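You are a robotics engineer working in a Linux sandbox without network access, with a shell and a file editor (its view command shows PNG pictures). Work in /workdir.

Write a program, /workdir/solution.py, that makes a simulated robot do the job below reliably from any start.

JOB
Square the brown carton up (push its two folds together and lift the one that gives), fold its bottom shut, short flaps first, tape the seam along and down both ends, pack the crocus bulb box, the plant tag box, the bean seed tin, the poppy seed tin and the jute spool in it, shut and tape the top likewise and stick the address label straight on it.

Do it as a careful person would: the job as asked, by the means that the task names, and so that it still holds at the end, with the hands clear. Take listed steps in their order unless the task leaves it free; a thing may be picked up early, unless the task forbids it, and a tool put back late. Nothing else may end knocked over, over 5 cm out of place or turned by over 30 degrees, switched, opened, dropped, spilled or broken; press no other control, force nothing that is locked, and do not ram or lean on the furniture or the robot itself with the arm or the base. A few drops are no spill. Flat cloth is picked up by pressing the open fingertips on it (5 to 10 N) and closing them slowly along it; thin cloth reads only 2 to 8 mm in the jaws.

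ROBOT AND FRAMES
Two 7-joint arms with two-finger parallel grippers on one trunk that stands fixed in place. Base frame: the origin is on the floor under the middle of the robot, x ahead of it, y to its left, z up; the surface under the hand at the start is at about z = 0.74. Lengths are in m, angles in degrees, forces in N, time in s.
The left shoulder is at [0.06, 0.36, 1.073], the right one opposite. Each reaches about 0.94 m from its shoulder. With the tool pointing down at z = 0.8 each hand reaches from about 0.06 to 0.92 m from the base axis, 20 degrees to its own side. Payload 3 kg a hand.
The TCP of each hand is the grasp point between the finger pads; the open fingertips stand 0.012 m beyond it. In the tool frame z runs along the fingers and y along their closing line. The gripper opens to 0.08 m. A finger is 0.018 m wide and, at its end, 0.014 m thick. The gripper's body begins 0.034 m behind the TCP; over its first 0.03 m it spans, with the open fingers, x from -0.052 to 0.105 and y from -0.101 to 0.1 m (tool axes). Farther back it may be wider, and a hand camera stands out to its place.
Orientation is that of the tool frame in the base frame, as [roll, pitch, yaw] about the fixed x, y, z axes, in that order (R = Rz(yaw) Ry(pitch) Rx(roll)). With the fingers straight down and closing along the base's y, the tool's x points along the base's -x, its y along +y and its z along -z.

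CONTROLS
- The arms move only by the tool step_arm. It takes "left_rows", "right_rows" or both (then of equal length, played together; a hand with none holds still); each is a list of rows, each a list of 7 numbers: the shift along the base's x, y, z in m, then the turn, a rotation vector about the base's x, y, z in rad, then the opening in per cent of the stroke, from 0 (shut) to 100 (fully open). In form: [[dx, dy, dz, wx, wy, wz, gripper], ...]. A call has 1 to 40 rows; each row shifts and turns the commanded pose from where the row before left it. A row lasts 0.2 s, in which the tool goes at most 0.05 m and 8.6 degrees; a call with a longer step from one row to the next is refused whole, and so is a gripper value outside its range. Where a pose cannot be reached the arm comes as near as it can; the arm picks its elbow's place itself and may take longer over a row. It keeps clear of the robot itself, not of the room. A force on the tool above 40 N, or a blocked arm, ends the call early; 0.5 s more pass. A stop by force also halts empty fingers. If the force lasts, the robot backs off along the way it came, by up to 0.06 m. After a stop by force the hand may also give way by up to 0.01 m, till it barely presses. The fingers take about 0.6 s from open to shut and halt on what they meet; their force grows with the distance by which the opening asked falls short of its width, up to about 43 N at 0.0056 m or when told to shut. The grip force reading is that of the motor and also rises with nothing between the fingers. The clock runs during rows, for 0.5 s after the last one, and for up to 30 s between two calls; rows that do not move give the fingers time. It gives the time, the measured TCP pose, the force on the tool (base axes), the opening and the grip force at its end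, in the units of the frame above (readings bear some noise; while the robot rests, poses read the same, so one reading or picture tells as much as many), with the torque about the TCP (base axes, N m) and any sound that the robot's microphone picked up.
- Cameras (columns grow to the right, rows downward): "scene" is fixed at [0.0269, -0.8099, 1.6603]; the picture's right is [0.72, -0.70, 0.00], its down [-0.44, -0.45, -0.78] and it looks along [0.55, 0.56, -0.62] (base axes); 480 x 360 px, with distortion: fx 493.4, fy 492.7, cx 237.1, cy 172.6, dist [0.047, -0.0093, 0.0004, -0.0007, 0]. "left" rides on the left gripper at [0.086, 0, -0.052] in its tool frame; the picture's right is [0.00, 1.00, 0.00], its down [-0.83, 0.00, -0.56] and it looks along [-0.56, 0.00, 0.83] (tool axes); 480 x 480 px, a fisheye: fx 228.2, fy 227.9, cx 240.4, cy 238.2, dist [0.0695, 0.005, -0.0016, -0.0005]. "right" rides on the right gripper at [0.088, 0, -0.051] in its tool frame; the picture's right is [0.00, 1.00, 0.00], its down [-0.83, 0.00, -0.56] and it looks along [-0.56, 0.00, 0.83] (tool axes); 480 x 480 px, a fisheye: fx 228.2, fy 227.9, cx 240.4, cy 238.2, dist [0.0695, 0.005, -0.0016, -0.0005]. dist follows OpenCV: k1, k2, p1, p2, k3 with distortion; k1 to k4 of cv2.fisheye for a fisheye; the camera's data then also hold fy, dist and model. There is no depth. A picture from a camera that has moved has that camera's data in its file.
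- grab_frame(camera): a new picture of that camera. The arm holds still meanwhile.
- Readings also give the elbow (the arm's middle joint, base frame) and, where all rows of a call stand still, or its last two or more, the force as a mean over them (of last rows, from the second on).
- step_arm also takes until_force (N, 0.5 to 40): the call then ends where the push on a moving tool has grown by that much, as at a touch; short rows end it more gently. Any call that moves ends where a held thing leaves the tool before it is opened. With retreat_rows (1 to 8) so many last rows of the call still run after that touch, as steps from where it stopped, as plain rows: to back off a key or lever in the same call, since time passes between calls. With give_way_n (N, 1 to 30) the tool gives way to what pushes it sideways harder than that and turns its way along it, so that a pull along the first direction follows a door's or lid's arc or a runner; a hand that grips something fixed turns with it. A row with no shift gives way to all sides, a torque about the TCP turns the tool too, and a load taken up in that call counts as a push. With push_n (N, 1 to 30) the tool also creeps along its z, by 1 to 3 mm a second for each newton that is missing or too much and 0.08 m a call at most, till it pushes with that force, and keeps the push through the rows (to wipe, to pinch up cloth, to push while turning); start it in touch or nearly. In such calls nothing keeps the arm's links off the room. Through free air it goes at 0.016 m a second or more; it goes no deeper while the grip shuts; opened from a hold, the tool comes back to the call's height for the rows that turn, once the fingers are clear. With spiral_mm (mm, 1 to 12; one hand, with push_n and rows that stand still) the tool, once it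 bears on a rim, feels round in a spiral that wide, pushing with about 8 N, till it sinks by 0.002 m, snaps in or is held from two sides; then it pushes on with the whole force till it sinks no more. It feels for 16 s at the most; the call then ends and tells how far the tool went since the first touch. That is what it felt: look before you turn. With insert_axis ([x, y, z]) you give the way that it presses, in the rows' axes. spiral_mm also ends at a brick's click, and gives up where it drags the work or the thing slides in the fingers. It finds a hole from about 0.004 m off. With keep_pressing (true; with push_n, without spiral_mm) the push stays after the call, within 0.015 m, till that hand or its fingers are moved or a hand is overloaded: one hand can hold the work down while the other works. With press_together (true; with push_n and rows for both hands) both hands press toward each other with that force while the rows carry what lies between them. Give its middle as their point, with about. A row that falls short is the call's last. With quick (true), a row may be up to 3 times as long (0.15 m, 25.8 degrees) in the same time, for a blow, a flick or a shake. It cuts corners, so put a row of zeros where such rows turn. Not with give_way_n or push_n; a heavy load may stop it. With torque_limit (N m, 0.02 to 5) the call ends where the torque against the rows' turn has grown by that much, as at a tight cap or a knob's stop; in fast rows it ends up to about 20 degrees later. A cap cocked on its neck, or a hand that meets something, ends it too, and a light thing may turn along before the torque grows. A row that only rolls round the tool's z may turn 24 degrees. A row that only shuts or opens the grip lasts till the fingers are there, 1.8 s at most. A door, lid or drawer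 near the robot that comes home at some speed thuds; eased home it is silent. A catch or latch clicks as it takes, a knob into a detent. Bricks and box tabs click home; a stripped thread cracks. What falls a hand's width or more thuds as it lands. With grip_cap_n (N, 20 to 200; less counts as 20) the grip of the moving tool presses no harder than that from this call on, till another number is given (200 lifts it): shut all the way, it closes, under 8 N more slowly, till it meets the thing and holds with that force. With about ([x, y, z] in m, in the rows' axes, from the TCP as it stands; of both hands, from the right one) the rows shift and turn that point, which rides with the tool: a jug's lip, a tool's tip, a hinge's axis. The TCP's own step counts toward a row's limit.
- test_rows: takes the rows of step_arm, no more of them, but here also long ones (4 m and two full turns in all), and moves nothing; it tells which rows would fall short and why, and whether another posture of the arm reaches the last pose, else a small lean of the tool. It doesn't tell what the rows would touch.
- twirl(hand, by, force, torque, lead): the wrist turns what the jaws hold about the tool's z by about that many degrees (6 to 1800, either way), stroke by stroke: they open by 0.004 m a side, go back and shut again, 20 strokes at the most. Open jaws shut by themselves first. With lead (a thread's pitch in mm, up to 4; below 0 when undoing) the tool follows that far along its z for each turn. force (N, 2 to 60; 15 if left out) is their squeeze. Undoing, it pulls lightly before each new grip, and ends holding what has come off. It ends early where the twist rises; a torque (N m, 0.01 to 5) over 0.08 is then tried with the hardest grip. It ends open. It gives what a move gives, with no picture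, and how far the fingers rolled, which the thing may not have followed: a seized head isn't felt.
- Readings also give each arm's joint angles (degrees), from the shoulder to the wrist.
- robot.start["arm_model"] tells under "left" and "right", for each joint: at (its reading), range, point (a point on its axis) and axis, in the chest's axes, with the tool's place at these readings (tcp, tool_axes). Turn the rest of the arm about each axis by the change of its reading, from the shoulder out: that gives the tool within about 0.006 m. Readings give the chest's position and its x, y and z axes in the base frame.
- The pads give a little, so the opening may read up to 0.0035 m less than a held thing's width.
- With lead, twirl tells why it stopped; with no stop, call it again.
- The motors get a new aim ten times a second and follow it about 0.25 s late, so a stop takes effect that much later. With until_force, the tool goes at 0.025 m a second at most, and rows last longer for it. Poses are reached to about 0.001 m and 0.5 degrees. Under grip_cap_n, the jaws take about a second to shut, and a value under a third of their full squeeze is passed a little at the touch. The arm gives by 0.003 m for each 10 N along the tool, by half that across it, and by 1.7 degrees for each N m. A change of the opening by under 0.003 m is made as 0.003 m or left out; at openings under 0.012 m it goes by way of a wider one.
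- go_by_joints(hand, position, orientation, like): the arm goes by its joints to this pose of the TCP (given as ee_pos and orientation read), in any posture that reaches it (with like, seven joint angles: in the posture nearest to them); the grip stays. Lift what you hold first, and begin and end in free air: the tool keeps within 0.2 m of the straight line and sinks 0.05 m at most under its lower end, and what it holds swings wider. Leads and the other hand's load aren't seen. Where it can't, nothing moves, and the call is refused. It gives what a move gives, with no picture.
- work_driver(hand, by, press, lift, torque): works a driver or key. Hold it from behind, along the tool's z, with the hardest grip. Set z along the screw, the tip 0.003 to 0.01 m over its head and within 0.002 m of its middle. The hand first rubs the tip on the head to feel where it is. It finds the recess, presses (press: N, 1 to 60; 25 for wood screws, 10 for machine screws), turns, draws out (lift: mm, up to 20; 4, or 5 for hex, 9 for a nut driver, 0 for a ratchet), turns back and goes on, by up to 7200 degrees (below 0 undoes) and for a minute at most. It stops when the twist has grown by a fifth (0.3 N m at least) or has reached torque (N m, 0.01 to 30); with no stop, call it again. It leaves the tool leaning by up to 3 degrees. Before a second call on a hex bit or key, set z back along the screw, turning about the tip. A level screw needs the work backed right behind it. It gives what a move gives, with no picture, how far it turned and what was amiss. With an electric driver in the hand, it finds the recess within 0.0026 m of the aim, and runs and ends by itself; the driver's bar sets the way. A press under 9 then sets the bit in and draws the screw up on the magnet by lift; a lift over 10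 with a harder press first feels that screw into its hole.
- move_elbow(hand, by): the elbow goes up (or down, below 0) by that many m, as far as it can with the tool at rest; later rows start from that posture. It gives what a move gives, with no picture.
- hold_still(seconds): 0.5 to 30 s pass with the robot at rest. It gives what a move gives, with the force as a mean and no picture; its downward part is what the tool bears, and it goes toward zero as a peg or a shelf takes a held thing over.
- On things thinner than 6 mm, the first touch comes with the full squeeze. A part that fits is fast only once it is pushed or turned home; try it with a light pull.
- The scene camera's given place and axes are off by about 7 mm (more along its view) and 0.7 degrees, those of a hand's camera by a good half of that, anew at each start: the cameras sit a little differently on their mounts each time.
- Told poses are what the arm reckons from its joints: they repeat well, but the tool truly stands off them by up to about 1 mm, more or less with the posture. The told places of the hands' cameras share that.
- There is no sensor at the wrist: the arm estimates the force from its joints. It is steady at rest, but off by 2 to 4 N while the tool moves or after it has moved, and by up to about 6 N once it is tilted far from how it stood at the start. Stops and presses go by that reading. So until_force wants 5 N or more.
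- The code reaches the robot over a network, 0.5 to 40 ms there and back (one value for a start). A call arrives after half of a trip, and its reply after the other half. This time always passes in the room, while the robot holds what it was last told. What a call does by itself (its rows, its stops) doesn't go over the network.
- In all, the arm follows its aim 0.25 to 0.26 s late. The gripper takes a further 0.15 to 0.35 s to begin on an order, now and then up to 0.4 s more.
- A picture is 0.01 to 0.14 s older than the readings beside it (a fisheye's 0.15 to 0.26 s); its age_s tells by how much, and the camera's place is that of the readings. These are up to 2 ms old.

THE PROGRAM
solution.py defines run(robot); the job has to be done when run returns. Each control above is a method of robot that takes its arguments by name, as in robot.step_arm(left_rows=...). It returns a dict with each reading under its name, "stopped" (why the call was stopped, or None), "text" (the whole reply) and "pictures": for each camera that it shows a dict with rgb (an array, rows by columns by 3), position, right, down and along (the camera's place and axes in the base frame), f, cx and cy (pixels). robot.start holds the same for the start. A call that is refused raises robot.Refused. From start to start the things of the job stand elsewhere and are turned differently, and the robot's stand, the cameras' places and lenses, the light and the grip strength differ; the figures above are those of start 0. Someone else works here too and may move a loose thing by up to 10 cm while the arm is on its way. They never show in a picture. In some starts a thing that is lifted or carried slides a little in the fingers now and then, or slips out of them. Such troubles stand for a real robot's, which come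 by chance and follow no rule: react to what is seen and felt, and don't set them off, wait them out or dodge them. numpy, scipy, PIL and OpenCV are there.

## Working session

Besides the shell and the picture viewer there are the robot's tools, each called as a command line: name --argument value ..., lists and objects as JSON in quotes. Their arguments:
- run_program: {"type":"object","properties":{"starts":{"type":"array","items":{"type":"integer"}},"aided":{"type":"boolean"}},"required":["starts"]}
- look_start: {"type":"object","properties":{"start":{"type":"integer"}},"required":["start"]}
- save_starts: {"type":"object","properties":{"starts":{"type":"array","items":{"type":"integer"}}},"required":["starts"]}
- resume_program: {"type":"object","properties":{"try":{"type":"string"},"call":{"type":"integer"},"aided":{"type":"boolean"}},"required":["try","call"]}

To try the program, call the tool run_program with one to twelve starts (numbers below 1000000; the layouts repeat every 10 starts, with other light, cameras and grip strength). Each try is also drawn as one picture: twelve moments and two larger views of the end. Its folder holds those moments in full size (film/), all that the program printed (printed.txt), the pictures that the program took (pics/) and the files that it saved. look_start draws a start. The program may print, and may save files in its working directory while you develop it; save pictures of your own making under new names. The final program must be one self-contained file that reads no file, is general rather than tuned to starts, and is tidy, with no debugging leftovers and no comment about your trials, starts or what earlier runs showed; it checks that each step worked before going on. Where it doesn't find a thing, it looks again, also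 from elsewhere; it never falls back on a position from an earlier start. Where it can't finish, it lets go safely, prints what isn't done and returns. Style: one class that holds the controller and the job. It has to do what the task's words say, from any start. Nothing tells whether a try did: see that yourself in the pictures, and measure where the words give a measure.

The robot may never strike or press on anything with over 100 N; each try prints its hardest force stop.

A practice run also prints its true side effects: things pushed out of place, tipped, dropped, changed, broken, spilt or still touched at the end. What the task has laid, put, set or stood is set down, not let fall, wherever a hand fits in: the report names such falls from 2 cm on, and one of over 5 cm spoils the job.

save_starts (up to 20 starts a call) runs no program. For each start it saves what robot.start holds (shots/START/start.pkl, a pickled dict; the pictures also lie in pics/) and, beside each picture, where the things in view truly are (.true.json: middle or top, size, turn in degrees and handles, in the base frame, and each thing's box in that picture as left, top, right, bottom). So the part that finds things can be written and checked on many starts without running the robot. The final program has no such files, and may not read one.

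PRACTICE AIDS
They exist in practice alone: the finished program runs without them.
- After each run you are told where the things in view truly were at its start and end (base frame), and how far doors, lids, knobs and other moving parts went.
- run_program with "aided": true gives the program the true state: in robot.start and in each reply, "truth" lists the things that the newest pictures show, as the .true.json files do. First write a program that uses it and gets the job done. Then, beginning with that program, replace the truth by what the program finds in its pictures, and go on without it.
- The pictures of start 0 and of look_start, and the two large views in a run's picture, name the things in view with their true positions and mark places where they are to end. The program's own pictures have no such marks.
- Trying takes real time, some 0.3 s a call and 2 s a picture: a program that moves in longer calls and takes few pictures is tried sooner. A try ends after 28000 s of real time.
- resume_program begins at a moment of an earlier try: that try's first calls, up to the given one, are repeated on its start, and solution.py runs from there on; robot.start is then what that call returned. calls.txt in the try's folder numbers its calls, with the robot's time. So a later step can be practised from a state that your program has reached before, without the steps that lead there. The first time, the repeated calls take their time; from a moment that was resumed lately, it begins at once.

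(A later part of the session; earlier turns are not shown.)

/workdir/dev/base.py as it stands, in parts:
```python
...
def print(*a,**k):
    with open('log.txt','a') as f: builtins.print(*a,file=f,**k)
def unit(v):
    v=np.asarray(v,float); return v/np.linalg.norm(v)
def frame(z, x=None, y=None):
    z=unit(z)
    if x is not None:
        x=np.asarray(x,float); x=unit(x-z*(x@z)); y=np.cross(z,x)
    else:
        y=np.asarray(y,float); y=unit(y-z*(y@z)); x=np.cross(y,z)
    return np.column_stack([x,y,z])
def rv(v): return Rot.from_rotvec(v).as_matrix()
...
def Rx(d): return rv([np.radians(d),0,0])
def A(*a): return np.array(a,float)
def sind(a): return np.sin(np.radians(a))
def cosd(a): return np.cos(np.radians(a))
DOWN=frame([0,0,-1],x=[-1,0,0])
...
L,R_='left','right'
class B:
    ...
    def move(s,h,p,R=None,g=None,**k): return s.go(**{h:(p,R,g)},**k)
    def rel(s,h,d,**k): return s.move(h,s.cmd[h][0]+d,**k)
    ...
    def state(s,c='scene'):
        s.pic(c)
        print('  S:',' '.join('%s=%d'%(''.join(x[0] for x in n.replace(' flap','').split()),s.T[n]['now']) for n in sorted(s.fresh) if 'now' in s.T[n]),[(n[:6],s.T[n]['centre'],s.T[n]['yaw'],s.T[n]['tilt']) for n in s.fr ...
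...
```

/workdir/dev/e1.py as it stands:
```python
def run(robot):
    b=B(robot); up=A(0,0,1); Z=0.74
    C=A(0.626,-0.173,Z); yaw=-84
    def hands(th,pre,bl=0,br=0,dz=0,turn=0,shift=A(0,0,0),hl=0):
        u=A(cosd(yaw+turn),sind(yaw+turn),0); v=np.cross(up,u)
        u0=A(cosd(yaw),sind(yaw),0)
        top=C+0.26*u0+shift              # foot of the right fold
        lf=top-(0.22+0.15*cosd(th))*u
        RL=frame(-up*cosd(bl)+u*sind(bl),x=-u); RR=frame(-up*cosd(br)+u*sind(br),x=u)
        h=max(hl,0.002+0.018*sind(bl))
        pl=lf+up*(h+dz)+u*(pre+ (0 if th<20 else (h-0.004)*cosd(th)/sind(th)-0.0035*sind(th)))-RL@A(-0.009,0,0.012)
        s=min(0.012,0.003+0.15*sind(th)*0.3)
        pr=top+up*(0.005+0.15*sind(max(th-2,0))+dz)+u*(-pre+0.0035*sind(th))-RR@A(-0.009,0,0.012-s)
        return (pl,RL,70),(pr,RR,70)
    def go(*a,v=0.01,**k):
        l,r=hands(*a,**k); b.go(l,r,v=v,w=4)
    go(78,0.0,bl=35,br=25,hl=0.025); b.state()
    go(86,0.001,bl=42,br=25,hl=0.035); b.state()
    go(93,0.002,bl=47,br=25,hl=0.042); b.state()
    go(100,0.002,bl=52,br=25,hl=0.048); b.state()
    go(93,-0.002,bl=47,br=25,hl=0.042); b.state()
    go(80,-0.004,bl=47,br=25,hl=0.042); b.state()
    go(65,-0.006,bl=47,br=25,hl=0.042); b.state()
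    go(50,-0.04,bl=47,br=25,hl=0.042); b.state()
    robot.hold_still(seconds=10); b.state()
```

```bash
cd /workdir; cat runs/016_start6/calls.txt | cut -c1-100 | tail -19 | head -10; python3 - <<'EOF'
s=open('dev/e1.py').read()
i=s.index("    go(78,0.0")
s=s[:i]+'''    robot.hold_still(seconds=30); robot.hold_still(seconds=30); b.state()
    go(80,-0.004,bl=47,br=25,hl=0.042)
    go(65,-0.006,bl=47,br=25,hl=0.042); b.state()
    go(50,-0.04,bl=47,br=25,hl=0.042); b.state()
    robot.hold_still(seconds=10); b.state()
'''
open('dev/e1.py','w').write(s)
EOF
cat dev/base.py dev/e1.py > solution.py
```

```text
20 17.9 s step_arm
21 19.1 s step_arm
22 19.1 s grab_frame
23 20.3 s step_arm
24 20.3 s grab_frame
25 21.3 s step_arm
26 21.3 s grab_frame
27 22.2 s step_arm
28 22.3 s grab_frame
29 23.3 s step_arm
```

resume_program --try "016_start6" --call 27 --aided true

```text
start 6: the program ran to its end; ended at 98 s after 10 calls; force stops 1, the hardest at 45 N; side effects: seed carton right is still touched; picture: runs/017_start6/film.png
truly, at the start (base frame, m): brown carton middle [0.626, -0.173, 0.742], turned -84.0 degrees; crocus bulb box middle [0.869, -0.008, 0.76], turned -49.0 degrees; brown carton inside top [0.582, -0.178, 0.818], turned -84.0 degrees; plant tag box middle [0.745, 0.189, 0.752], turned 18.0 degrees; bean seed tin middle [0.597, 0.163, 0.756], turned 68.0 degrees; poppy seed tin middle [0.841, 0.138, 0.754], turned 164.0 degrees; jute spool middle [0.836, -0.171, 0.76], turned 46.0 degrees; address label middle [0.922, -0.396, 0.815], turned -90.0 degrees; brown carton back bottom flap middle [0.554, -0.332, 0.751], turned to 0.0 degrees (shut 90.0, open 0.0); brown carton front bottom flap middle [0.538, -0.183, 0.742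], turned to 0.0 degrees (shut 90.0, open 0.0); brown carton left bottom flap middle [0.538, -0.147, 0.748], turned to 0.0 degrees (shut 90.0, open 0.0); brown carton back wall middle [0.642, -0.322, 0.751], turned to 178.0 degrees (shut 90.0, open 0.0); brown carton left top flap middle [0.707, -0.129, 0.748], turned to 0.0 degrees (shut 90.0, open 0.0); brown carton left wall middle [0.622, -0.138, 0.748], turned to 2.0 degrees (shut 90.0, open 0.0); brown carton right wall middle [0.646, -0.357, 0.744], turned to 2.0 degrees (shut 90.0, open 0.0); brown carton front top flap middle [0.714, -0.163, 0.742], turned to 0.0 degrees (shut 90.0, open 0.0)
truly, at the end (base frame, m): brown carton middle [0.643, -0.318, 0.742], turned -83.0 degrees; crocus bulb box middle [0.869, -0.008, 0.76], turned -49.0 degrees; plant tag box middle [0.745, 0.189, 0.752], turned 18.0 degrees; poppy seed tin middle [0.841, 0.138, 0.754], turned 164.0 degrees; jute spool middle [0.836, -0.171, 0.76], turned 46.0 degrees; address label middle [0.922, -0.396, 0.815], turned -90.0 degrees; brown carton right wall middle [0.657, -0.441, 0.817], turned to 80.8 degrees (shut 90.0, open 0.0); brown carton left wall middle [0.631, -0.219, 0.818], turned to 80.8 degrees (shut 90.0, open 0.0); brown carton right bottom flap middle [0.572, -0.451, 0.817], turned to -0.0 degrees (shut 90.0, open 0.0); brown carton right top flap middle [0.741, -0.431, 0.817], turned to -0.0 degrees (shut 90.0, open 0.0); brown carton back wall middle [0.645, -0.342, 0.894], turned to 99.2 degrees (shut 90.0, open 0.0); brown carton left top flap middle [0.716, -0.209, 0.818], turned to 0.0 degrees (shut 90.0, open 0.0); brown carton left bottom flap middle [0.547, -0.229, 0.818], turned to -0.0 degrees (shut 90.0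, open 0.0); brown carton back bottom flap middle [0.557, -0.352, 0.894], turned to 0.1 degrees (shut 90.0, open 0.0); brown carton back top flap middle [0.734, -0.332, 0.893], turned to 0.1 degrees (shut 90.0, open 0.0); green tape gun middle [0.731, -0.614, 0.769], turned -8.0 degrees
truly, parts that move: brown carton back bottom flap turns from 90 (shut) to 0 (open) degrees: 0 at the start, 0 to 0.1 on the way, 0.1 at the end; brown carton front bottom flap turns from 90 (shut) to 0 (open) degrees: 0 at the start, 0 to 0 on the way, 0 at the end; brown carton left bottom flap turns from 90 (shut) to 0 (open) degrees: 0 at the start, 0 to 0 on the way, -0 at the end; brown carton back wall turns from 90 (shut) to 0 (open) degrees: 178 at the start, 70.9 to 178 on the way, 99.2 at the end; brown carton left top flap turns from 90 (shut) to 0 (open) degrees: 0 at the start, 0 to 0 on the way, 0 at the end; brown carton left wall turns from 90 (shut) to 0 (open) degrees: 2 at the start, 2 to 109.1 on the way, 80.8 at the end; brown carton right wall turns from 90 (shut) to 0 (open) degrees: 2 at the start, 2 to 109.1 on the way, 80.8 at the end; brown carton front top flap turns from 90 (shut) to 0 (open) degrees: 0 at the start, 0 to 0.1 on the way, 0 at the end
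```

```bash
cd /workdir; cat runs/017_start6/log.txt | cut -c1-170
```

```text
  S: bb=0 bt=0 bw=70 ft=0 lb=0 lt=0 lw=109 rb=0 rt=0 rw=109 [('brown ', [0.643, -0.338, 0.765], -83.0, 12)]
l t 85.0 [ 0.6264 -0.1708  0.7827] e [ 0.6  0.5 -0.9] 0.1 F [0.1, -1.2, 2.4] w 0.0559 [2, 73, 48, 88, -10, 8, -62]
r t 85.0 [ 0.6555 -0.4472  0.8951] e [ 0.7 -0.1 -0.4] 0.2 F [-0.9, 1.3, 1.2] w 0.0559 [19, 24, -24, 118, -25, 38, -79]
l t 86.1 [ 0.6234 -0.1432  0.7839] e [0.5 0.2 0.3] 0.0 F [-2.8, -0.7, 2.7] w 0.0559 [-3, 72, 49, 94, -11, 6, -63]
r t 86.1 [ 0.6563 -0.4481  0.892 ] e [1.3 0.7 9.5] 0.4 F [-7.8, -0.6, 22.3] w 0.0564 [19, 25, -24, 118, -25, 38, -80]
  S: bb=0 bt=0 bw=90 ft=0 lb=0 lt=0 lw=89 rb=0 rt=0 rw=89 [('brown ', [0.643, -0.323, 0.742], -84.0, 0)]
   !! ['stops so far: 1, the hardest at 45 N', 'stopped in row 4 (right hand): the force on the tool passed its limit at 45 N (the readings are from after the stop); the 
l t 87.4 [ 0.6223 -0.1215  0.7834] e [  4.9 -30.2  -0.2] 0.2 F [0.8, 1.1, 0.8] w 0.0559 [-6, 71, 50, 98, -12, 5, -64]
r t 87.4 [ 0.6595 -0.4642  0.8894] e [ 1.  17.9 29.1] 1.0 F [-2.4, -0.3, 2.4] w 0.0561 [16, 25, -23, 117, -24, 38, -82]
  S: bb=0 bt=0 bw=98 lb=0 lt=0 lw=81 rb=0 rt=0 rw=81 [('brown ', [0.643, -0.319, 0.742], -83.0, 0), ('green ', [0.731, -0.614, 0.769], -8.0, 0)]
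  S: bb=0 bt=0 bw=99 lb=0 lt=0 lw=80 rb=0 rt=0 rw=80 [('brown ', [0.643, -0.318, 0.742], -83.0, 0), ('green ', [0.731, -0.614, 0.769], -8.0, 0)]
```

```bash
cd /workdir
cat > dev/e1.py <<'EOF'
def run(robot):
    b=B(robot); up=A(0,0,1); Z=0.74
    C=A(*b.T['brown carton']['centre']); C[2]=Z; yaw=b.T['brown carton']['yaw']
    def hands(th,pre,bl=0,br=0,dz=0,hl=0,back=0,rb=0):
        u=A(cosd(yaw),sind(yaw),0); v=np.cross(up,u)
        top=C+0.26*u+u*0.10*min(0,max(-1,(30-th)/45))*0.6              # foot of the right fold
        lf=top-(0.22+0.15*cosd(th))*u
        RL=frame(-up*cosd(bl)+u*sind(bl),x=-u); RR=frame(-up*cosd(br)+u*sind(br),x=u)
        h=max(hl,0.002+0.018*sind(bl))
        pl=lf+up*(h+dz)+u*(pre-back+ (0 if th<20 else (h-0.004)*cosd(th)/sind(th)-0.0035/sind(th)))-RL@A(-0.009,0,0.012)
        s=min(0.012,0.003+0.15*sind(th)*0.3)
        pr=top+up*(0.005+0.15*sind(max(th-2,0))+dz)+u*(-pre+rb+0.0035*sind(th))-RR@A(-0.009,0,0.012-s)
        return (pl,RL,70),(pr,RR,70)
    def go(*a,v=0.01,**k):
        l,r=hands(*a,**k); b.go(l,r,v=v,w=4)
    l,r=hands(2,-0.008,dz=0.15); b.go(l,r)
    go(2,-0.008,v=0.03); go(2,0.0125,v=0.004)
    W=[hands(th,0.0125) for th in (4,6,8,11,15)]+[hands(25,0.006),hands(35,0.004,br=5),hands(45,0.003,bl=12,br=15),hands(55,0.002,bl=24,br=20),hands(65,0.002,bl=26,br=20),hands(78,0.002,bl=26,br=20)]
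    b.go([w[0] for w in W],[w[1] for w in W],v=0.006,w=4); b.state()
    robot.hold_still(seconds=30)
    go(78,0.0,bl=26,br=20,back=0.02); b.state()
    go(78,0.0,bl=35,br=20,back=0.05,hl=0.02); b.state()
    go(78,0.0,bl=52,br=20,back=0.05,hl=0.045); b.state()
    go(78,0.002,bl=52,br=20,hl=0.045); b.state()
    go(92,0.002,bl=52,br=20,hl=0.045); b.state()
    for t in (0.5,5,10,20,30):
        go(105,0.002,bl=52,br=20,hl=0.045); b.state()
        robot.hold_still(seconds=t)
        l,r=hands(105,0.002,bl=52,br=20,hl=0.045,back=0.06); b.go(l,r,v=0.02); b.state()
EOF
cat dev/base.py dev/e1.py > solution.py
```

```text
(no output)
```

run_program --starts '[6]' --aided true

```text
start 6: the program ran to its end; ended at 134 s after 41 calls; force stops 1, the hardest at 40 N; side effects: none; picture: runs/018_start6/film.png
truly, at the start (base frame, m): brown carton middle [0.626, -0.173, 0.742], turned -84.0 degrees; crocus bulb box middle [0.869, -0.008, 0.76], turned -49.0 degrees; brown carton inside top [0.582, -0.178, 0.818], turned -84.0 degrees; plant tag box middle [0.745, 0.189, 0.752], turned 18.0 degrees; bean seed tin middle [0.597, 0.163, 0.756], turned 68.0 degrees; poppy seed tin middle [0.841, 0.138, 0.754], turned 164.0 degrees; jute spool middle [0.836, -0.171, 0.76], turned 46.0 degrees; address label middle [0.922, -0.396, 0.815], turned -90.0 degrees; brown carton back bottom flap middle [0.554, -0.332, 0.751], turned to 0.0 degrees (shut 90.0, open 0.0); brown carton front bottom flap middle [0.538, -0.183, 0.742], turned to 0.0 degrees (shut 90.0, open 0.0); brown carton left bottom flap middle [0.538, -0.147, 0.748], turned to 0.0 degrees (shut 90.0, open 0.0); brown carton back wall middle [0.642, -0.322, 0.751], turned to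 178.0 degrees (shut 90.0, open 0.0); brown carton left top flap middle [0.707, -0.129, 0.748], turned to 0.0 degrees (shut 90.0, open 0.0); brown carton left wall middle [0.622, -0.138, 0.748], turned to 2.0 degrees (shut 90.0, open 0.0); brown carton right wall middle [0.646, -0.357, 0.744], turned to 2.0 degrees (shut 90.0, open 0.0); brown carton front top flap middle [0.714, -0.163, 0.742], turned to 0.0 degrees (shut 90.0, open 0.0)
truly, at the end (base frame, m): brown carton middle [0.63, -0.23, 0.742], turned -84.0 degrees; crocus bulb box middle [0.869, -0.008, 0.76], turned -49.0 degrees; brown carton inside top [0.586, -0.235, 0.818], turned -84.0 degrees; plant tag box middle [0.745, 0.189, 0.752], turned 18.0 degrees; bean seed tin middle [0.597, 0.163, 0.756], turned 68.0 degrees; poppy seed tin middle [0.841, 0.138, 0.754], turned 164.0 degrees; jute spool middle [0.836, -0.171, 0.76], turned 46.0 degrees; address label middle [0.922, -0.396, 0.815], turned -90.0 degrees; brown carton left wall middle [0.625, -0.187, 0.777], turned to 24.9 degrees (shut 90.0, open 0.0); brown carton back wall middle [0.645, -0.365, 0.809], turned to 155.1 degrees (shut 90.0, open 0.0); brown carton left top flap middle [0.71, -0.178, 0.777], turned to -0.0 degrees (shut 90.0, open 0.0); brown carton left bottom flap middle [0.541, -0.197, 0.777], turned to 0.0 degrees (shut 90.0, open 0.0); brown carton back top flap middle [0.733, -0.355, 0.809], turned to 0.0 degrees (shut 90.0, open 0.0); brown carton right wall middle [0.65, -0.408, 0.774], turned to 24.9 degrees (shut 90.0, open 0.0); brown carton back bottom flap middle [0.557, -0.375, 0.809], turned to 0.0 degrees (shut 90.0, open 0.0); brown carton right top flap middle [0.734, -0.398, 0.774], turned to -0.0 degrees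 (shut 90.0, open 0.0)
truly, parts that move: brown carton back bottom flap turns from 90 (shut) to 0 (open) degrees: 0 at the start, 0 to 0 on the way, 0 at the end; brown carton front bottom flap turns from 90 (shut) to 0 (open) degrees: 0 at the start, 0 to 0.9 on the way, 0.9 at the end; brown carton left bottom flap turns from 90 (shut) to 0 (open) degrees: 0 at the start, 0 to 0 on the way, 0 at the end; brown carton back wall turns from 90 (shut) to 0 (open) degrees: 178 at the start, 101.5 to 178 on the way, 155.1 at the end; brown carton left top flap turns from 90 (shut) to 0 (open) degrees: 0 at the start, 0 to 0 on the way, -0 at the end; brown carton left wall turns from 90 (shut) to 0 (open) degrees: 2 at the start, 2 to 78.5 on the way, 24.9 at the end; brown carton right wall turns from 90 (shut) to 0 (open) degrees: 2 at the start, 2 to 78.5 on the way, 24.9 at the end; brown carton front top flap turns from 90 (shut) to 0 (open) degrees: 0 at the start, 0 to 0.9 on the way, 0.9 at the end
```

```bash
cd /workdir; cat runs/018_start6/log.txt | cut -c1-130 | tail -48
```

```text
l t 46.4 [ 0.6143 -0.0584  0.7645] e [ 0.4 -0.4 -0.2] 0.3 F [1.0, 1.6, 3.9] w 0.0559 [-4, 60, 40, 105, -11, 9, -59]
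r t 46.4 [ 0.6482 -0.3836  0.8948] e [0.1 0.1 1.2] 0.2 F [-0.7, 0.9, 0.2] w 0.0559 [20, 22, -19, 120, -20, 40, -78]
  S: bb=0 bt=0 bw=147 lb=0 lt=0 lw=32 rb=0 rw=32 [('brown ', [0.627, -0.19, 0.742], -84.0, 0)]
l t 48.0 [ 0.6145 -0.0626  0.7852] e [ 0.1 -0.  -0.1] 0.3 F [-0.1, 1.1, 3.1] w 0.0559 [-20, 74, 55, 108, -14, 3, -71]
r t 48.0 [ 0.6481 -0.3838  0.8948] e [-0.  -0.1  1.2] 0.2 F [-1.1, 0.6, 0.9] w 0.0559 [20, 22, -19, 120, -20, 40, -78]
  S: bb=0 bt=0 bw=147 lb=0 lt=0 lw=32 rb=0 rw=32 [('brown ', [0.627, -0.19, 0.742], -84.0, 0)]
l t 49.8 [ 0.6206 -0.1135  0.7848] e [ 0.8  0.8 -0.5] 0.3 F [0.8, -0.6, 3.0] w 0.0559 [-11, 76, 54, 100, -13, 3, -68]
r t 49.8 [ 0.6477 -0.3821  0.895 ] e [-0.2 -0.4  1.4] 0.2 F [-1.0, 1.6, 0.4] w 0.0559 [20, 22, -19, 120, -20, 40, -78]
  S: bb=0 bw=148 fb=0 ft=0 lb=0 lt=0 lw=31 rw=31 [('brown ', [0.627, -0.192, 0.742], -84.0, 0)]
l t 50.9 [ 0.6232 -0.1399  0.7851] e [ 0.6  0.6 -0.2] 0.2 F [-0.7, 0.8, 3.3] w 0.0559 [-7, 76, 54, 95, -13, 4, -67]
r t 50.9 [ 0.6476 -0.3822  0.8988] e [-0.3 -0.4  0.7] 0.2 F [-1.8, 1.0, 0.2] w 0.0559 [20, 21, -19, 120, -20, 40, -78]
  S: bt=0 bw=152 fb=0 ft=0 lb=0 lt=0 lw=27 rw=27 [('brown ', [0.629, -0.211, 0.742], -84.0, 0)]
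l t 52.1 [ 0.6254 -0.1639  0.7847] e [ 0.3  0.4 -0.6] 0.3 F [-1.2, 0.8, 3.4] w 0.0559 [-3, 78, 53, 91, -12, 5, -66]
r t 52.1 [ 0.6478 -0.3816  0.895 ] e [-0.1  0.1  0.8] 0.2 F [-1.0, 0.8, 1.2] w 0.0559 [20, 22, -19, 120, -20, 40, -78]
  S: bt=0 bw=155 fb=0 ft=0 lb=0 lt=0 lw=24 rw=24 [('brown ', [0.63, -0.23, 0.742], -84.0, 0)]
l t 54.3 [ 0.6188 -0.1039  0.7851] e [-0.   0.7 -0.2] 0.3 F [0.4, -1.1, 2.3] w 0.0559 [-13, 75, 55, 101, -14, 3, -69]
r t 54.3 [ 0.6479 -0.3815  0.895 ] e [-0.   0.2  0.8] 0.2 F [-1.8, 0.6, 1.0] w 0.0559 [20, 22, -19, 120, -20, 40, -78]
  S: bb=0 bt=0 bw=155 lb=0 lt=0 lw=24 rt=0 rw=24 [('brown ', [0.63, -0.23, 0.742], -84.0, 0)]
l t 56.0 [ 0.6257 -0.1631  0.7846] e [ 0.6  1.2 -0.7] 0.4 F [0.5, 0.5, 3.8] w 0.0559 [-3, 77, 53, 91, -13, 5, -66]
r t 56.0 [ 0.6479 -0.3816  0.895 ] e [-0.   0.1  0.8] 0.2 F [-1.3, 0.6, 1.0] w 0.0559 [20, 22, -19, 120, -20, 40, -78]
  S: bt=0 bw=155 fb=0 ft=0 lb=0 lt=0 lw=24 rw=24 [('brown ', [0.63, -0.23, 0.742], -84.0, 0)]
l t 62.8 [ 0.6181 -0.1039  0.7852] e [-0.7  0.7 -0.1] 0.2 F [-1.5, 0.0, 2.9] w 0.0559 [-13, 76, 55, 102, -15, 3, -68]
r t 62.8 [ 0.6479 -0.3817  0.8949] e [-0.  -0.   0.7] 0.2 F [-1.4, 0.4, 0.7] w 0.0559 [20, 22, -19, 120, -20, 40, -78]
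  S: bb=0 bt=0 bw=155 lb=0 lt=0 lw=24 rt=0 rw=24 [('brown ', [0.63, -0.23, 0.742], -84.0, 0)]
   !! ['stops so far: 1, the hardest at 40 N', 'stopped in row 6 (left hand): the force on the tool passed its limit at 40 N (the 
l t 64.7 [ 0.6239 -0.161   0.7842] e [-1.2  3.3 -1.1] 0.7 F [0.3, 0.2, 0.7] w 0.0559 [-3, 77, 53, 91, -13, 5, -65]
r t 64.7 [ 0.648  -0.3819  0.8949] e [ 0.1 -0.2  0.7] 0.2 F [-0.6, 1.1, 0.4] w 0.0559 [20, 22, -19, 120, -20, 40, -78]
  S: bt=0 bw=155 fb=0 ft=0 lb=0 lt=0 lw=24 rw=24 [('brown ', [0.63, -0.23, 0.742], -84.0, 0)]
   !! ['stops so far: 1, the hardest at 40 N']
l t 76.4 [ 0.6191 -0.1043  0.7862] e [0.3 0.3 0.9] 0.4 F [-0.2, 0.0, 1.5] w 0.0559 [-14, 76, 55, 101, -15, 3, -68]
r t 76.4 [ 0.648  -0.3817  0.8945] e [ 0.1 -0.   0.3] 0.2 F [-0.5, 0.7, 1.0] w 0.0559 [20, 22, -19, 120, -20, 40, -78]
  S: bb=0 bt=0 bw=155 lb=0 lt=0 lw=24 rt=0 rw=24 [('brown ', [0.63, -0.23, 0.742], -84.0, 0)]
   !! ['stops so far: 1, the hardest at 40 N']
l t 78.3 [ 0.6253 -0.1639  0.7861] e [0.2 0.4 0.8] 0.4 F [-0.7, -0.8, 2.2] w 0.0559 [-4, 78, 54, 91, -14, 5, -65]
r t 78.3 [ 0.6478 -0.3819  0.8942] e [-0.1 -0.2 -0. ] 0.2 F [-1.1, 0.3, 1.4] w 0.0559 [20, 22, -19, 120, -20, 40, -78]
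  S: bt=0 bw=155 fb=0 ft=0 lb=0 lt=0 lw=24 rw=24 [('brown ', [0.63, -0.23, 0.742], -84.0, 0)]
   !! ['stops so far: 1, the hardest at 40 N']
l t 100.0 [ 0.6195 -0.104   0.7858] e [0.7 0.6 0.5] 0.4 F [0.0, -1.0, 2.8] w 0.0559 [-14, 76, 55, 101, -15, 4, -68]
r t 100.0 [ 0.6479 -0.3816  0.8942] e [-0.   0.1 -0. ] 0.2 F [-0.9, 0.5, 1.8] w 0.0559 [20, 22, -19, 120, -20, 40, -78]
  S: bb=0 bt=0 bw=155 lb=0 lt=0 lw=24 rt=0 rw=24 [('brown ', [0.63, -0.23, 0.742], -84.0, 0)]
   !! ['stops so far: 1, the hardest at 40 N']
l t 101.8 [ 0.6261 -0.1626  0.7857] e [1.  1.7 0.4] 0.4 F [-1.0, 0.0, 2.7] w 0.0559 [-4, 78, 54, 91, -14, 5, -65]
r t 101.8 [ 0.6479 -0.3815  0.8943] e [-0.   0.2  0.1] 0.2 F [-0.7, 0.9, 1.7] w 0.0559 [20, 22, -19, 120, -20, 40, -78]
  S: bt=0 bw=155 fb=0 ft=0 lb=0 lt=0 lw=24 rw=24 [('brown ', [0.63, -0.23, 0.742], -84.0, 0)]
   !! ['stops so far: 1, the hardest at 40 N']
l t 133.5 [ 0.6187 -0.104   0.7855] e [-0.1  0.6  0.2] 0.4 F [-0.3, -1.6, 2.0] w 0.0559 [-14, 76, 55, 101, -16, 3, -67]
r t 133.5 [ 0.648  -0.3816  0.8942] e [ 0.1  0.1 -0. ] 0.2 F [-0.8, 1.2, 1.3] w 0.0559 [20, 22, -19, 120, -20, 40, -78]
  S: bb=0 bt=0 bw=155 lb=0 lt=0 lw=24 rt=0 rw=24 [('brown ', [0.63, -0.23, 0.742], -84.0, 0)]
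```

```bash
cd /workdir; cat runs/018_start6/log.txt | cut -c1-130 | head -17; cat runs/018_start6/calls.txt | head -14
```

```text
l t 3.3 [ 0.6127 -0.0463  0.904 ] e [-0.   0.5  0. ] 0.2 F [-2.4, -0.4, 1.0] w 0.0559 [20, 36, 19, 94, -14, 52, -39]
r t 3.3 [ 0.655  -0.4486  0.9032] e [0.  0.  0.8] 0.3 F [-0.3, 0.1, 1.8] w 0.0559 [-4, 22, -5, 116, 3, 43, -107]
l t 4.9 [ 0.613  -0.0466  0.7541] e [0.3 0.2 0.1] 0.3 F [-0.1, -0.2, 2.2] w 0.0559 [23, 52, 15, 91, -19, 40, -37]
r t 4.9 [ 0.6558 -0.4477  0.7537] e [0.8 0.9 1.3] 0.2 F [-1.0, 1.4, 1.6] w 0.0559 [-5, 40, -3, 113, 4, 27, -107]
l t 6.6 [ 0.6171 -0.0554  0.7538] e [ 2.2 11.8 -0.2] 0.9 F [-5.8, 24.9, 7.9] w 0.0561 [24, 53, 15, 88, -19, 42, -37]
r t 6.6 [ 0.6535 -0.4406  0.7543] e [  0.7 -12.4   1.9] 0.9 F [2.3, -23.6, 0.2] w 0.0559 [-3, 39, -5, 114, 5, 26, -106]
l t 13.5 [ 0.6203 -0.1055  0.7554] e [ 1.1  3.  -1.3] 0.2 F [0.8, 6.5, -1.7] w 0.0559 [11, 59, 30, 93, -12, 18, -49]
r t 13.5 [ 0.648  -0.3835  0.8969] e [ 0.1 -1.8  3.3] 0.1 F [0.3, -4.0, 5.7] w 0.0559 [20, 22, -20, 120, -20, 40, -78]
  S: bb=0 bw=101 lb=0 lt=0 lw=78 rb=0 rt=0 rw=78 [('brown ', [0.633, -0.229, 0.746], -84.0, 2)]
l t 45.2 [ 0.6178 -0.0857  0.7561] e [ 0.9  0.9 -0.6] 0.2 F [1.5, 1.8, -1.0] w 0.0559 [8, 58, 31, 97, -12, 16, -50]
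r t 45.2 [ 0.648  -0.3845  0.8946] e [-0.1 -0.8  1. ] 0.1 F [-1.5, 0.0, 1.5] w 0.0559 [20, 22, -19, 120, -20, 40, -78]
  S: bb=0 bw=111 lb=0 lt=0 lw=68 rb=0 rt=0 rw=68 [('brown ', [0.631, -0.21, 0.746], -84.0, 0)]
l t 46.4 [ 0.6143 -0.0584  0.7645] e [ 0.4 -0.4 -0.2] 0.3 F [1.0, 1.6, 3.9] w 0.0559 [-4, 60, 40, 105, -11, 9, -59]
r t 46.4 [ 0.6482 -0.3836  0.8948] e [0.1 0.1 1.2] 0.2 F [-0.7, 0.9, 0.2] w 0.0559 [20, 22, -19, 120, -20, 40, -78]
  S: bb=0 bt=0 bw=147 lb=0 lt=0 lw=32 rb=0 rw=32 [('brown ', [0.627, -0.19, 0.742], -84.0, 0)]
l t 48.0 [ 0.6145 -0.0626  0.7852] e [ 0.1 -0.  -0.1] 0.3 F [-0.1, 1.1, 3.1] w 0.0559 [-20, 74, 55, 108, -14, 3, -71]
r t 48.0 [ 0.6481 -0.3838  0.8948] e [-0.  -0.1  1.2] 0.2 F [-1.1, 0.6, 0.9] w 0.0559 [20, 22, -19, 120, -20, 40, -78]
1 3.3 s step_arm
2 4.9 s step_arm
3 6.6 s step_arm
4 13.5 s step_arm
5 13.6 s grab_frame
6 44.1 s hold_still
7 45.2 s step_arm
8 45.3 s grab_frame
9 46.4 s step_arm
10 46.4 s grab_frame
11 48.0 s step_arm
12 48.0 s grab_frame
13 49.8 s step_arm
14 49.8 s grab_frame
```

```bash
cd /workdir; tail -2 runs/016_start6/calls.txt; cat > dev/e1.py <<'EOF'
def run(robot):
    b=B(robot); up=A(0,0,1); Z=0.74
    u=A(cosd(-84),sind(-84),0); v=np.cross(up,u); C=A(0.635,-0.254,0.742); th=46.8
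    b.go((A(0.55,0.15,1.05),DOWN,100),(A(0.62,-0.5,1.05),None))
    b.go(right=(A(0.45,-0.42,1.05),DOWN,50))
    b.go(right=(A(0.45,-0.35,0.98),Rx(80)@DOWN))
    edge=C+0.15*cosd(th)*u+up*(0.15*sind(th)+0.0035)-0.1255*v
    G=edge-0.075*cosd(th)*u+0.012*v
    z=unit(cosd(25)*v-sind(25)*u); z=z*cosd(8)-up*sind(8); R=frame(z,y=up)
    b.go(right=(G-0.06*z+0.05*up,R)); 
    b.go(right=(G-0.04*z,R)); 
    b.go(right=(G,R),v=0.01); b.state()
    b.go(right=[(G,R,0)]*6); b.state()
    piv=C+0.1255*v
    for a in (10,30,60,80,90):
        Q=rv(-u*np.radians(a)) if (rv(-u*0.1)@(-v))[2]>0 else rv(u*np.radians(a))
        p=piv+Q@(G-piv)-v*0.15*sind(a)+up*(0.003 if a<90 else 0.0)
        b.go(right=(p,Q@R),v=0.015,w=4); b.state()
EOF
cat dev/base.py dev/e1.py > solution.py
```

```text
37 38.0 s hold_still
38 38.0 s grab_frame
```

resume_program --try "016_start6" --call 36 --aided true

```text
start 6: the program ran to its end; ended at 52 s after 19 calls; force stops 0; side effects: seed carton back bottom is still touched; picture: runs/019_start6/film.png
truly, at the start (base frame, m): brown carton middle [0.626, -0.173, 0.742], turned -84.0 degrees; crocus bulb box middle [0.869, -0.008, 0.76], turned -49.0 degrees; brown carton inside top [0.582, -0.178, 0.818], turned -84.0 degrees; plant tag box middle [0.745, 0.189, 0.752], turned 18.0 degrees; bean seed tin middle [0.597, 0.163, 0.756], turned 68.0 degrees; poppy seed tin middle [0.841, 0.138, 0.754], turned 164.0 degrees; jute spool middle [0.836, -0.171, 0.76], turned 46.0 degrees; address label middle [0.922, -0.396, 0.815], turned -90.0 degrees; brown carton back bottom flap middle [0.554, -0.332, 0.751], turned to 0.0 degrees (shut 90.0, open 0.0); brown carton front bottom flap middle [0.538, -0.183, 0.742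], turned to 0.0 degrees (shut 90.0, open 0.0); brown carton left bottom flap middle [0.538, -0.147, 0.748], turned to 0.0 degrees (shut 90.0, open 0.0); brown carton back wall middle [0.642, -0.322, 0.751], turned to 178.0 degrees (shut 90.0, open 0.0); brown carton left top flap middle [0.707, -0.129, 0.748], turned to 0.0 degrees (shut 90.0, open 0.0); brown carton left wall middle [0.622, -0.138, 0.748], turned to 2.0 degrees (shut 90.0, open 0.0); brown carton right wall middle [0.646, -0.357, 0.744], turned to 2.0 degrees (shut 90.0, open 0.0); brown carton front top flap middle [0.714, -0.163, 0.742], turned to 0.0 degrees (shut 90.0, open 0.0)
truly, at the end (base frame, m): brown carton middle [0.592, -0.272, 0.881], turned -81.0 degrees; crocus bulb box middle [0.869, -0.008, 0.76], turned -49.0 degrees; brown carton inside top [0.671, -0.26, 0.92], turned -81.0 degrees; plant tag box middle [0.745, 0.189, 0.752], turned 18.0 degrees; bean seed tin middle [0.597, 0.163, 0.756], turned 68.0 degrees; poppy seed tin middle [0.841, 0.138, 0.754], turned 164.0 degrees; jute spool middle [0.836, -0.171, 0.76], turned 46.0 degrees; address label middle [0.922, -0.396, 0.815], turned -90.0 degrees; brown carton back bottom flap middle [0.734, -0.346, 0.959], turned to -2.2 degrees (shut 90.0, open 0.0); brown carton back wall middle [0.726, -0.346, 0.871], turned to 129.2 degrees (shut 90.0, open 0.0); brown carton left bottom flap middle [0.649, -0.199, 0.962], turned to 0.0 degrees (shut 90.0, open 0.0); brown carton front bottom flap middle [0.599, -0.272, 0.97], turned to 0.0 degrees (shut 90.0, open 0.0); brown carton right bottom flap middle [0.683, -0.419, 0.96], turned to 0.0 degrees (shut 90.0, open 0.0); brown carton left wall middle [0.642, -0.199, 0.877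], turned to 50.8 degrees (shut 90.0, open 0.0); brown carton right wall middle [0.676, -0.42, 0.875], turned to 50.8 degrees (shut 90.0, open 0.0); brown carton back top flap middle [0.719, -0.347, 0.782], turned to 0.0 degrees (shut 90.0, open 0.0)
truly, parts that move: brown carton back bottom flap turns from 90 (shut) to 0 (open) degrees: 0 at the start, -5.6 to 0 on the way, -2.2 at the end; brown carton front bottom flap turns from 90 (shut) to 0 (open) degrees: 0 at the start, 0 to 0.1 on the way, 0 at the end; brown carton left bottom flap turns from 90 (shut) to 0 (open) degrees: 0 at the start, 0 to 0 on the way, 0 at the end; brown carton back wall turns from 90 (shut) to 0 (open) degrees: 178 at the start, 70.9 to 178 on the way, 129.2 at the end; brown carton left top flap turns from 90 (shut) to 0 (open) degrees: 0 at the start, -0.1 to 0 on the way, -0.1 at the end; brown carton left wall turns from 90 (shut) to 0 (open) degrees: 2 at the start, 2 to 109.1 on the way, 50.8 at the end; brown carton right wall turns from 90 (shut) to 0 (open) degrees: 2 at the start, 2 to 109.1 on the way, 50.8 at the end; brown carton front top flap turns from 90 (shut) to 0 (open) degrees: 0 at the start, 0 to 0.1 on the way, 0.1 at the end
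```

```bash
cd /workdir; cat runs/019_start6/log.txt | cut -c1-170; python3 dev/vis.py 019 4 0.8 ' -7:'
```

```text
l t 30.8 [0.5493 0.1511 1.0494] e [-0.7  1.1 -0.6] 0.3 F [-1.6, -0.2, 0.2] w 0.08 [0, -2, 22, 124, 1, 58, 22]
r t 30.8 [ 0.6197 -0.5008  1.0503] e [-0.3 -0.8  0.3] 0.1 F [-0.4, 1.2, 0.2] w 0.0559 [18, 4, -27, 120, -28, 53, -88]
r t 34.4 [ 0.4509 -0.421   1.0508] e [ 0.9 -1.   0.8] 0.3 F [-1.0, 2.3, 0.8] w 0.04 [14, -27, -22, 147, -11, 59, 0]
r t 37.3 [ 0.4502 -0.3519  0.9809] e [ 0.2 -1.9  0.9] 0.5 F [-0.6, 2.4, -0.9] w 0.04 [34, 17, -64, 140, 68, 108, -67]
r t 39.7 [ 0.4773 -0.3493  0.9146] e [ 0.7 -1.8  1.4] 0.2 F [0.0, 3.4, 0.5] w 0.04 [45, 4, -61, 166, 131, 77, -79]
r t 40.6 [ 0.4948 -0.3388  0.8618] e [ 1.3 -1.5  1.4] 0.4 F [-0.1, 1.5, -0.1] w 0.04 [42, 26, -50, 162, 144, 94, -74]
r t 41.9 [ 0.5276 -0.3175  0.8565] e [ 0.1 -0.6  1.7] 0.2 F [0.6, 0.9, -0.9] w 0.04 [43, 28, -46, 157, 149, 90, -72]
  S: bb=0 bt=0 bw=133 fb=0 lb=0 lw=46 rb=0 rw=46 [('brown ', [0.635, -0.254, 0.742], -84.0, 0)]
r t 44.3 [ 0.5287 -0.3183  0.8567] e [ 1.2 -1.4  1.9] 0.5 F [1.0, 1.5, -0.8] w 0.0032 [42, 28, -46, 157, 149, 90, -72]
  S: bb=-5 bt=0 bw=140 fb=0 lb=0 lw=39 rb=0 rw=39 [('brown ', [0.632, -0.245, 0.747], -84.0, 3)]
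r t 45.5 [ 0.5258 -0.318   0.8992] e [ 1.1 -0.8  1.6] 0.4 F [0.5, 1.9, -0.3] w 0.0032 [51, 9, -56, 157, 138, 64, -68]
  S: bb=-4 bt=0 bw=139 fb=0 lb=0 lw=40 rb=0 rw=40 [('brown ', [0.607, -0.25, 0.77], -83.0, 12)]
r t 47.0 [ 0.5419 -0.3165  0.9639] e [ 1.  -1.   1.7] 0.3 F [1.3, 1.1, -0.2] w 0.0032 [55, -10, -52, 149, 114, 24, -39]
  S: bb=-3 bt=0 bw=139 fb=0 lb=0 lw=40 rb=0 rt=0 rw=40 [('brown ', [0.571, -0.254, 0.812], -82.0, 33)]
r t 49.2 [ 0.6146 -0.3091  1.0098] e [ 0.3 -1.3  1.4] 0.8 F [0.2, 2.4, -0.3] w 0.0032 [51, 1, -50, 132, 49, 38, 40]
  S: bb=-2 bt=0 bw=130 fb=0 lb=0 lt=0 lw=49 rb=0 rt=0 rw=49 [('brown ', [0.549, -0.273, 0.855], -81.0, 64)]
r t 50.7 [ 0.688  -0.3014  1.001 ] e [ 0.5 -1.3  1. ] 0.6 F [-1.7, 1.5, -0.3] w 0.0032 [42, 28, -49, 102, 49, 71, 53]
  S: bb=-2 bt=0 bw=129 fb=0 lb=0 lt=0 lw=50 rb=0 rt=0 rw=50 [('brown ', [0.572, -0.274, 0.877], -81.0, 84)]
r t 52.3 [ 0.7289 -0.2971  0.9831] e [ 0.7 -1.3  2.1] 0.3 F [-0.3, 1.2, -0.6] w 0.0032 [31, 42, -44, 82, 49, 87, 61]
  S: bb=-2 bt=0 bw=129 fb=0 lb=0 lw=50 rb=0 rw=50 [('brown ', [0.592, -0.272, 0.881], -81.0, 95)]
/workdir/runs/019_start6 ['053_scene', '055_scene', '057_scene', '059_scene', '061_scene', '063_scene', '065_scene']
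```

View /workdir/v/m.png

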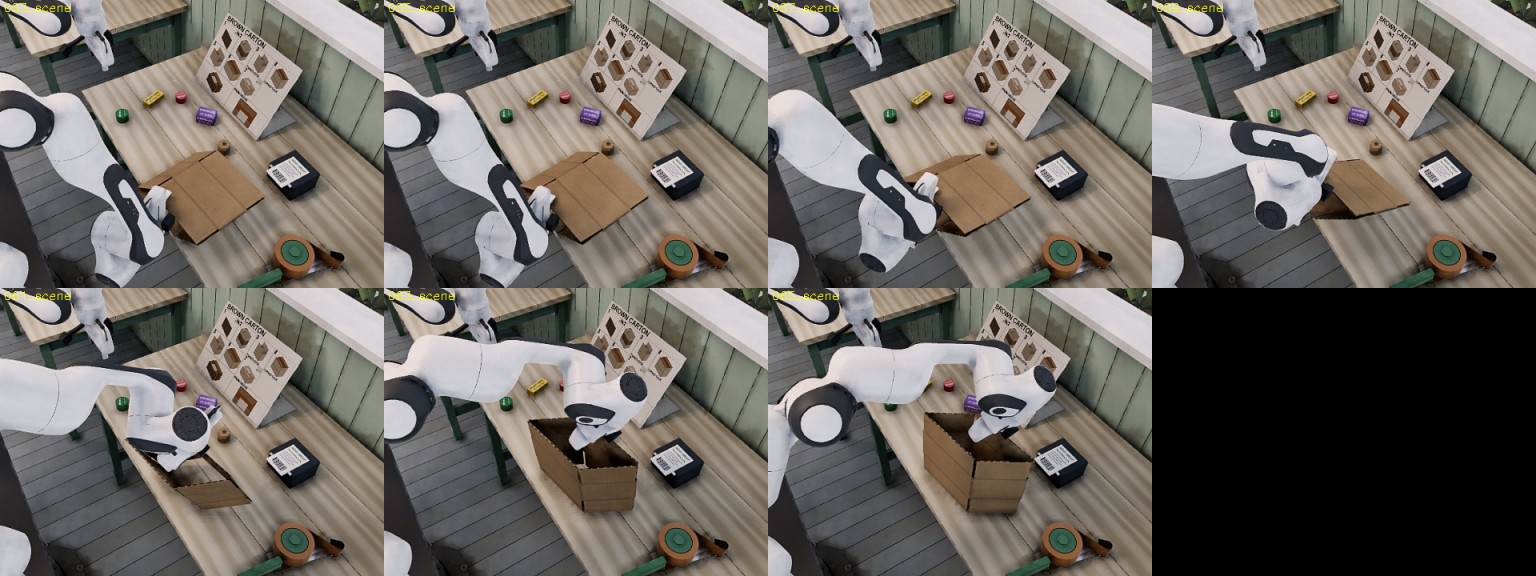

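```bash
cd /workdir
cat > dev/lib.py <<'EOF'
up=A(0,0,1)
class X(B):
    def tube(s,cam='scene'):
        """standing tube: front wall centre, u, n (front->back), theta, sign (+1 bottom up)"""
        s.state(cam); T=s.T
        c=T['brown carton']; F=A(*c['centre']); u=A(cosd(c['yaw']),sind(c['yaw']),0)
        w=[T[k] for k in('left wall','right wall') if k in s.fresh]
        th=w[0]['now'] if w else 180-T['back wall']['now']
        ax=(w[0] if w else T['back wall'])['axis']
        sg=np.sign(ax[2]); n=np.cross(up,u)*sg
        M=F+n*0.0018+0.075*(u*cosd(th)+n*sind(th))
        print('  tube M',M,'yaw',c['yaw'],'th',th,'sg',sg,'fresh' if 'brown carton' in s.fresh else 'STALE')
        return M,u,n,th
EOF
cat > dev/e1.py <<'EOF'
def run(robot):
    b=X(robot); Z=0.74
    u=A(cosd(-82),sind(-82),0)
    p,R=b.cmd[R_]; Q=rv(u*np.radians(5)*(1 if (rv(u*0.1)@up)[0]<0 else -1))
    b.go(right=(p+A(-0.04,0.1,0.0),Q@R),v=0.015); b.rel(R_,-0.004*up); b.state()
    b.go(right=[(None,None,30)]*4); b.rel(R_,0.06*up); b.move(R_,A(0.6,-0.45,1.1),frame(-up,x=u))
    def hands(M,u,n,th,dz=0,g=30):
        e=0.075*(u*cosd(th)+n*sind(th))+n*0.0018; z=A(M[0],M[1],Z+0.251-0.012+dz)
        return (z+e-0.07*u,frame(-up*cosd(25)+u*sind(25),x=-u),g),(z-e+0.07*u,frame(-up*cosd(25)-u*sind(25),x=u),g)
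    for top in (120,140,160):
        M,u,n,th=b.tube()
        b.go(*hands(M,u,n,th,0.06)); b.go(*hands(M,u,n,th),v=0.015)
        l,r=hands(M,u,n,th,g=0); b.go([l]*6,[r]*6)
        W=[hands(M,u,n,t,0.004,0) for t in np.linspace(th,top,12)]
        for k in (4,8,12):
            b.go([w[0] for w in W[k-4:k]],[w[1] for w in W[k-4:k]],v=0.01); b.state()
        rest=50.8+0.7*(top-109)
        W=[hands(M,u,n,t,0.004,0) for t in np.linspace(top,rest,12)]+[hands(M,u,n,rest,0,0)]
        b.go([w[0] for w in W],[w[1] for w in W],v=0.01); b.state()
        l,r=hands(M,u,n,rest,g=50); b.go([l]*4,[r]*4,quiet=True); b.go(*hands(M,u,n,rest,0.06,50),quiet=True)
    b.tube()
EOF
cat dev/base.py dev/lib.py dev/e1.py > solution.py; tail -2 runs/019_start6/calls.txt
```

```text
54 52.3 s step_arm
55 52.3 s grab_frame
```

resume_program --try "019_start6" --call 55 --aided true

```text
start 6: the program ran to its end; ended at 112 s after 49 calls; force stops 0; side effects: none; picture: runs/020_start6/film.png
truly, at the start (base frame, m): brown carton middle [0.626, -0.173, 0.742], turned -84.0 degrees; crocus bulb box middle [0.869, -0.008, 0.76], turned -49.0 degrees; brown carton inside top [0.582, -0.178, 0.818], turned -84.0 degrees; plant tag box middle [0.745, 0.189, 0.752], turned 18.0 degrees; bean seed tin middle [0.597, 0.163, 0.756], turned 68.0 degrees; poppy seed tin middle [0.841, 0.138, 0.754], turned 164.0 degrees; jute spool middle [0.836, -0.171, 0.76], turned 46.0 degrees; address label middle [0.922, -0.396, 0.815], turned -90.0 degrees; brown carton back bottom flap middle [0.554, -0.332, 0.751], turned to 0.0 degrees (shut 90.0, open 0.0); brown carton front bottom flap middle [0.538, -0.183, 0.742], turned to 0.0 degrees (shut 90.0, open 0.0);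 brown carton left bottom flap middle [0.538, -0.147, 0.748], turned to 0.0 degrees (shut 90.0, open 0.0); brown carton back wall middle [0.642, -0.322, 0.751], turned to 178.0 degrees (shut 90.0, open 0.0); brown carton left top flap middle [0.707, -0.129, 0.748], turned to 0.0 degrees (shut 90.0, open 0.0); brown carton left wall middle [0.622, -0.138, 0.748], turned to 2.0 degrees (shut 90.0, open 0.0); brown carton right wall middle [0.646, -0.357, 0.744], turned to 2.0 degrees (shut 90.0, open 0.0); brown carton front top flap middle [0.714, -0.163, 0.742], turned to 0.0 degrees (shut 90.0, open 0.0)
truly, at the end (base frame, m): brown carton middle [0.55, -0.215, 0.866], turned -81.0 degrees; crocus bulb box middle [0.869, -0.008, 0.76], turned -49.0 degrees; brown carton inside top [0.625, -0.202, 0.911], turned -81.0 degrees; bean seed tin middle [0.597, 0.163, 0.756], turned 68.0 degrees; poppy seed tin middle [0.841, 0.138, 0.754], turned 164.0 degrees; jute spool middle [0.836, -0.171, 0.76], turned 46.0 degrees; address label middle [0.922, -0.396, 0.815], turned -90.0 degrees; brown carton back bottom flap middle [0.703, -0.201, 0.955], turned to 0.1 degrees (shut 90.0, open 0.0); brown carton front bottom flap middle [0.55, -0.215, 0.955], turned to 0.4 degrees (shut 90.0, open 0.0); brown carton right bottom flap middle [0.644, -0.318, 0.951], turned to 0.0 degrees (shut 90.0, open 0.0); brown carton left bottom flap middle [0.608, -0.097, 0.951], turned to 0.0 degrees (shut 90.0, open 0.0); brown carton back wall middle [0.703, -0.201, 0.866], turned to 94.3 degrees (shut 90.0, open 0.0); brown carton right wall middle [0.644, -0.318, 0.866], turned to 85.7 degrees (shut 90.0, open 0.0); brown carton left wall middle [0.608, -0.097, 0.866], turned to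 85.7 degrees (shut 90.0, open 0.0); brown carton back top flap middle [0.702, -0.201, 0.778], turned to 0.5 degrees (shut 90.0, open 0.0); brown carton front top flap middle [0.55, -0.215, 0.778], turned to 0.9 degrees (shut 90.0, open 0.0)
truly, parts that move: brown carton back bottom flap turns from 90 (shut) to 0 (open) degrees: 0 at the start, -5.6 to 0.5 on the way, 0.1 at the end; brown carton front bottom flap turns from 90 (shut) to 0 (open) degrees: 0 at the start, -1.8 to 1 on the way, 0.4 at the end; brown carton left bottom flap turns from 90 (shut) to 0 (open) degrees: 0 at the start, 0 to 0 on the way, 0 at the end; brown carton back wall turns from 90 (shut) to 0 (open) degrees: 178 at the start, 45 to 178 on the way, 94.3 at the end; brown carton left top flap turns from 90 (shut) to 0 (open) degrees: 0 at the start, -0.1 to 0 on the way, -0.1 at the end; brown carton left wall turns from 90 (shut) to 0 (open) degrees: 2 at the start, 2 to 135 on the way, 85.7 at the end; brown carton right wall turns from 90 (shut) to 0 (open) degrees: 2 at the start, 2 to 135 on the way, 85.7 at the end; brown carton front top flap turns from 90 (shut) to 0 (open) degrees: 0 at the start, 0 to 1.4 on the way, 0.9 at the end
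```

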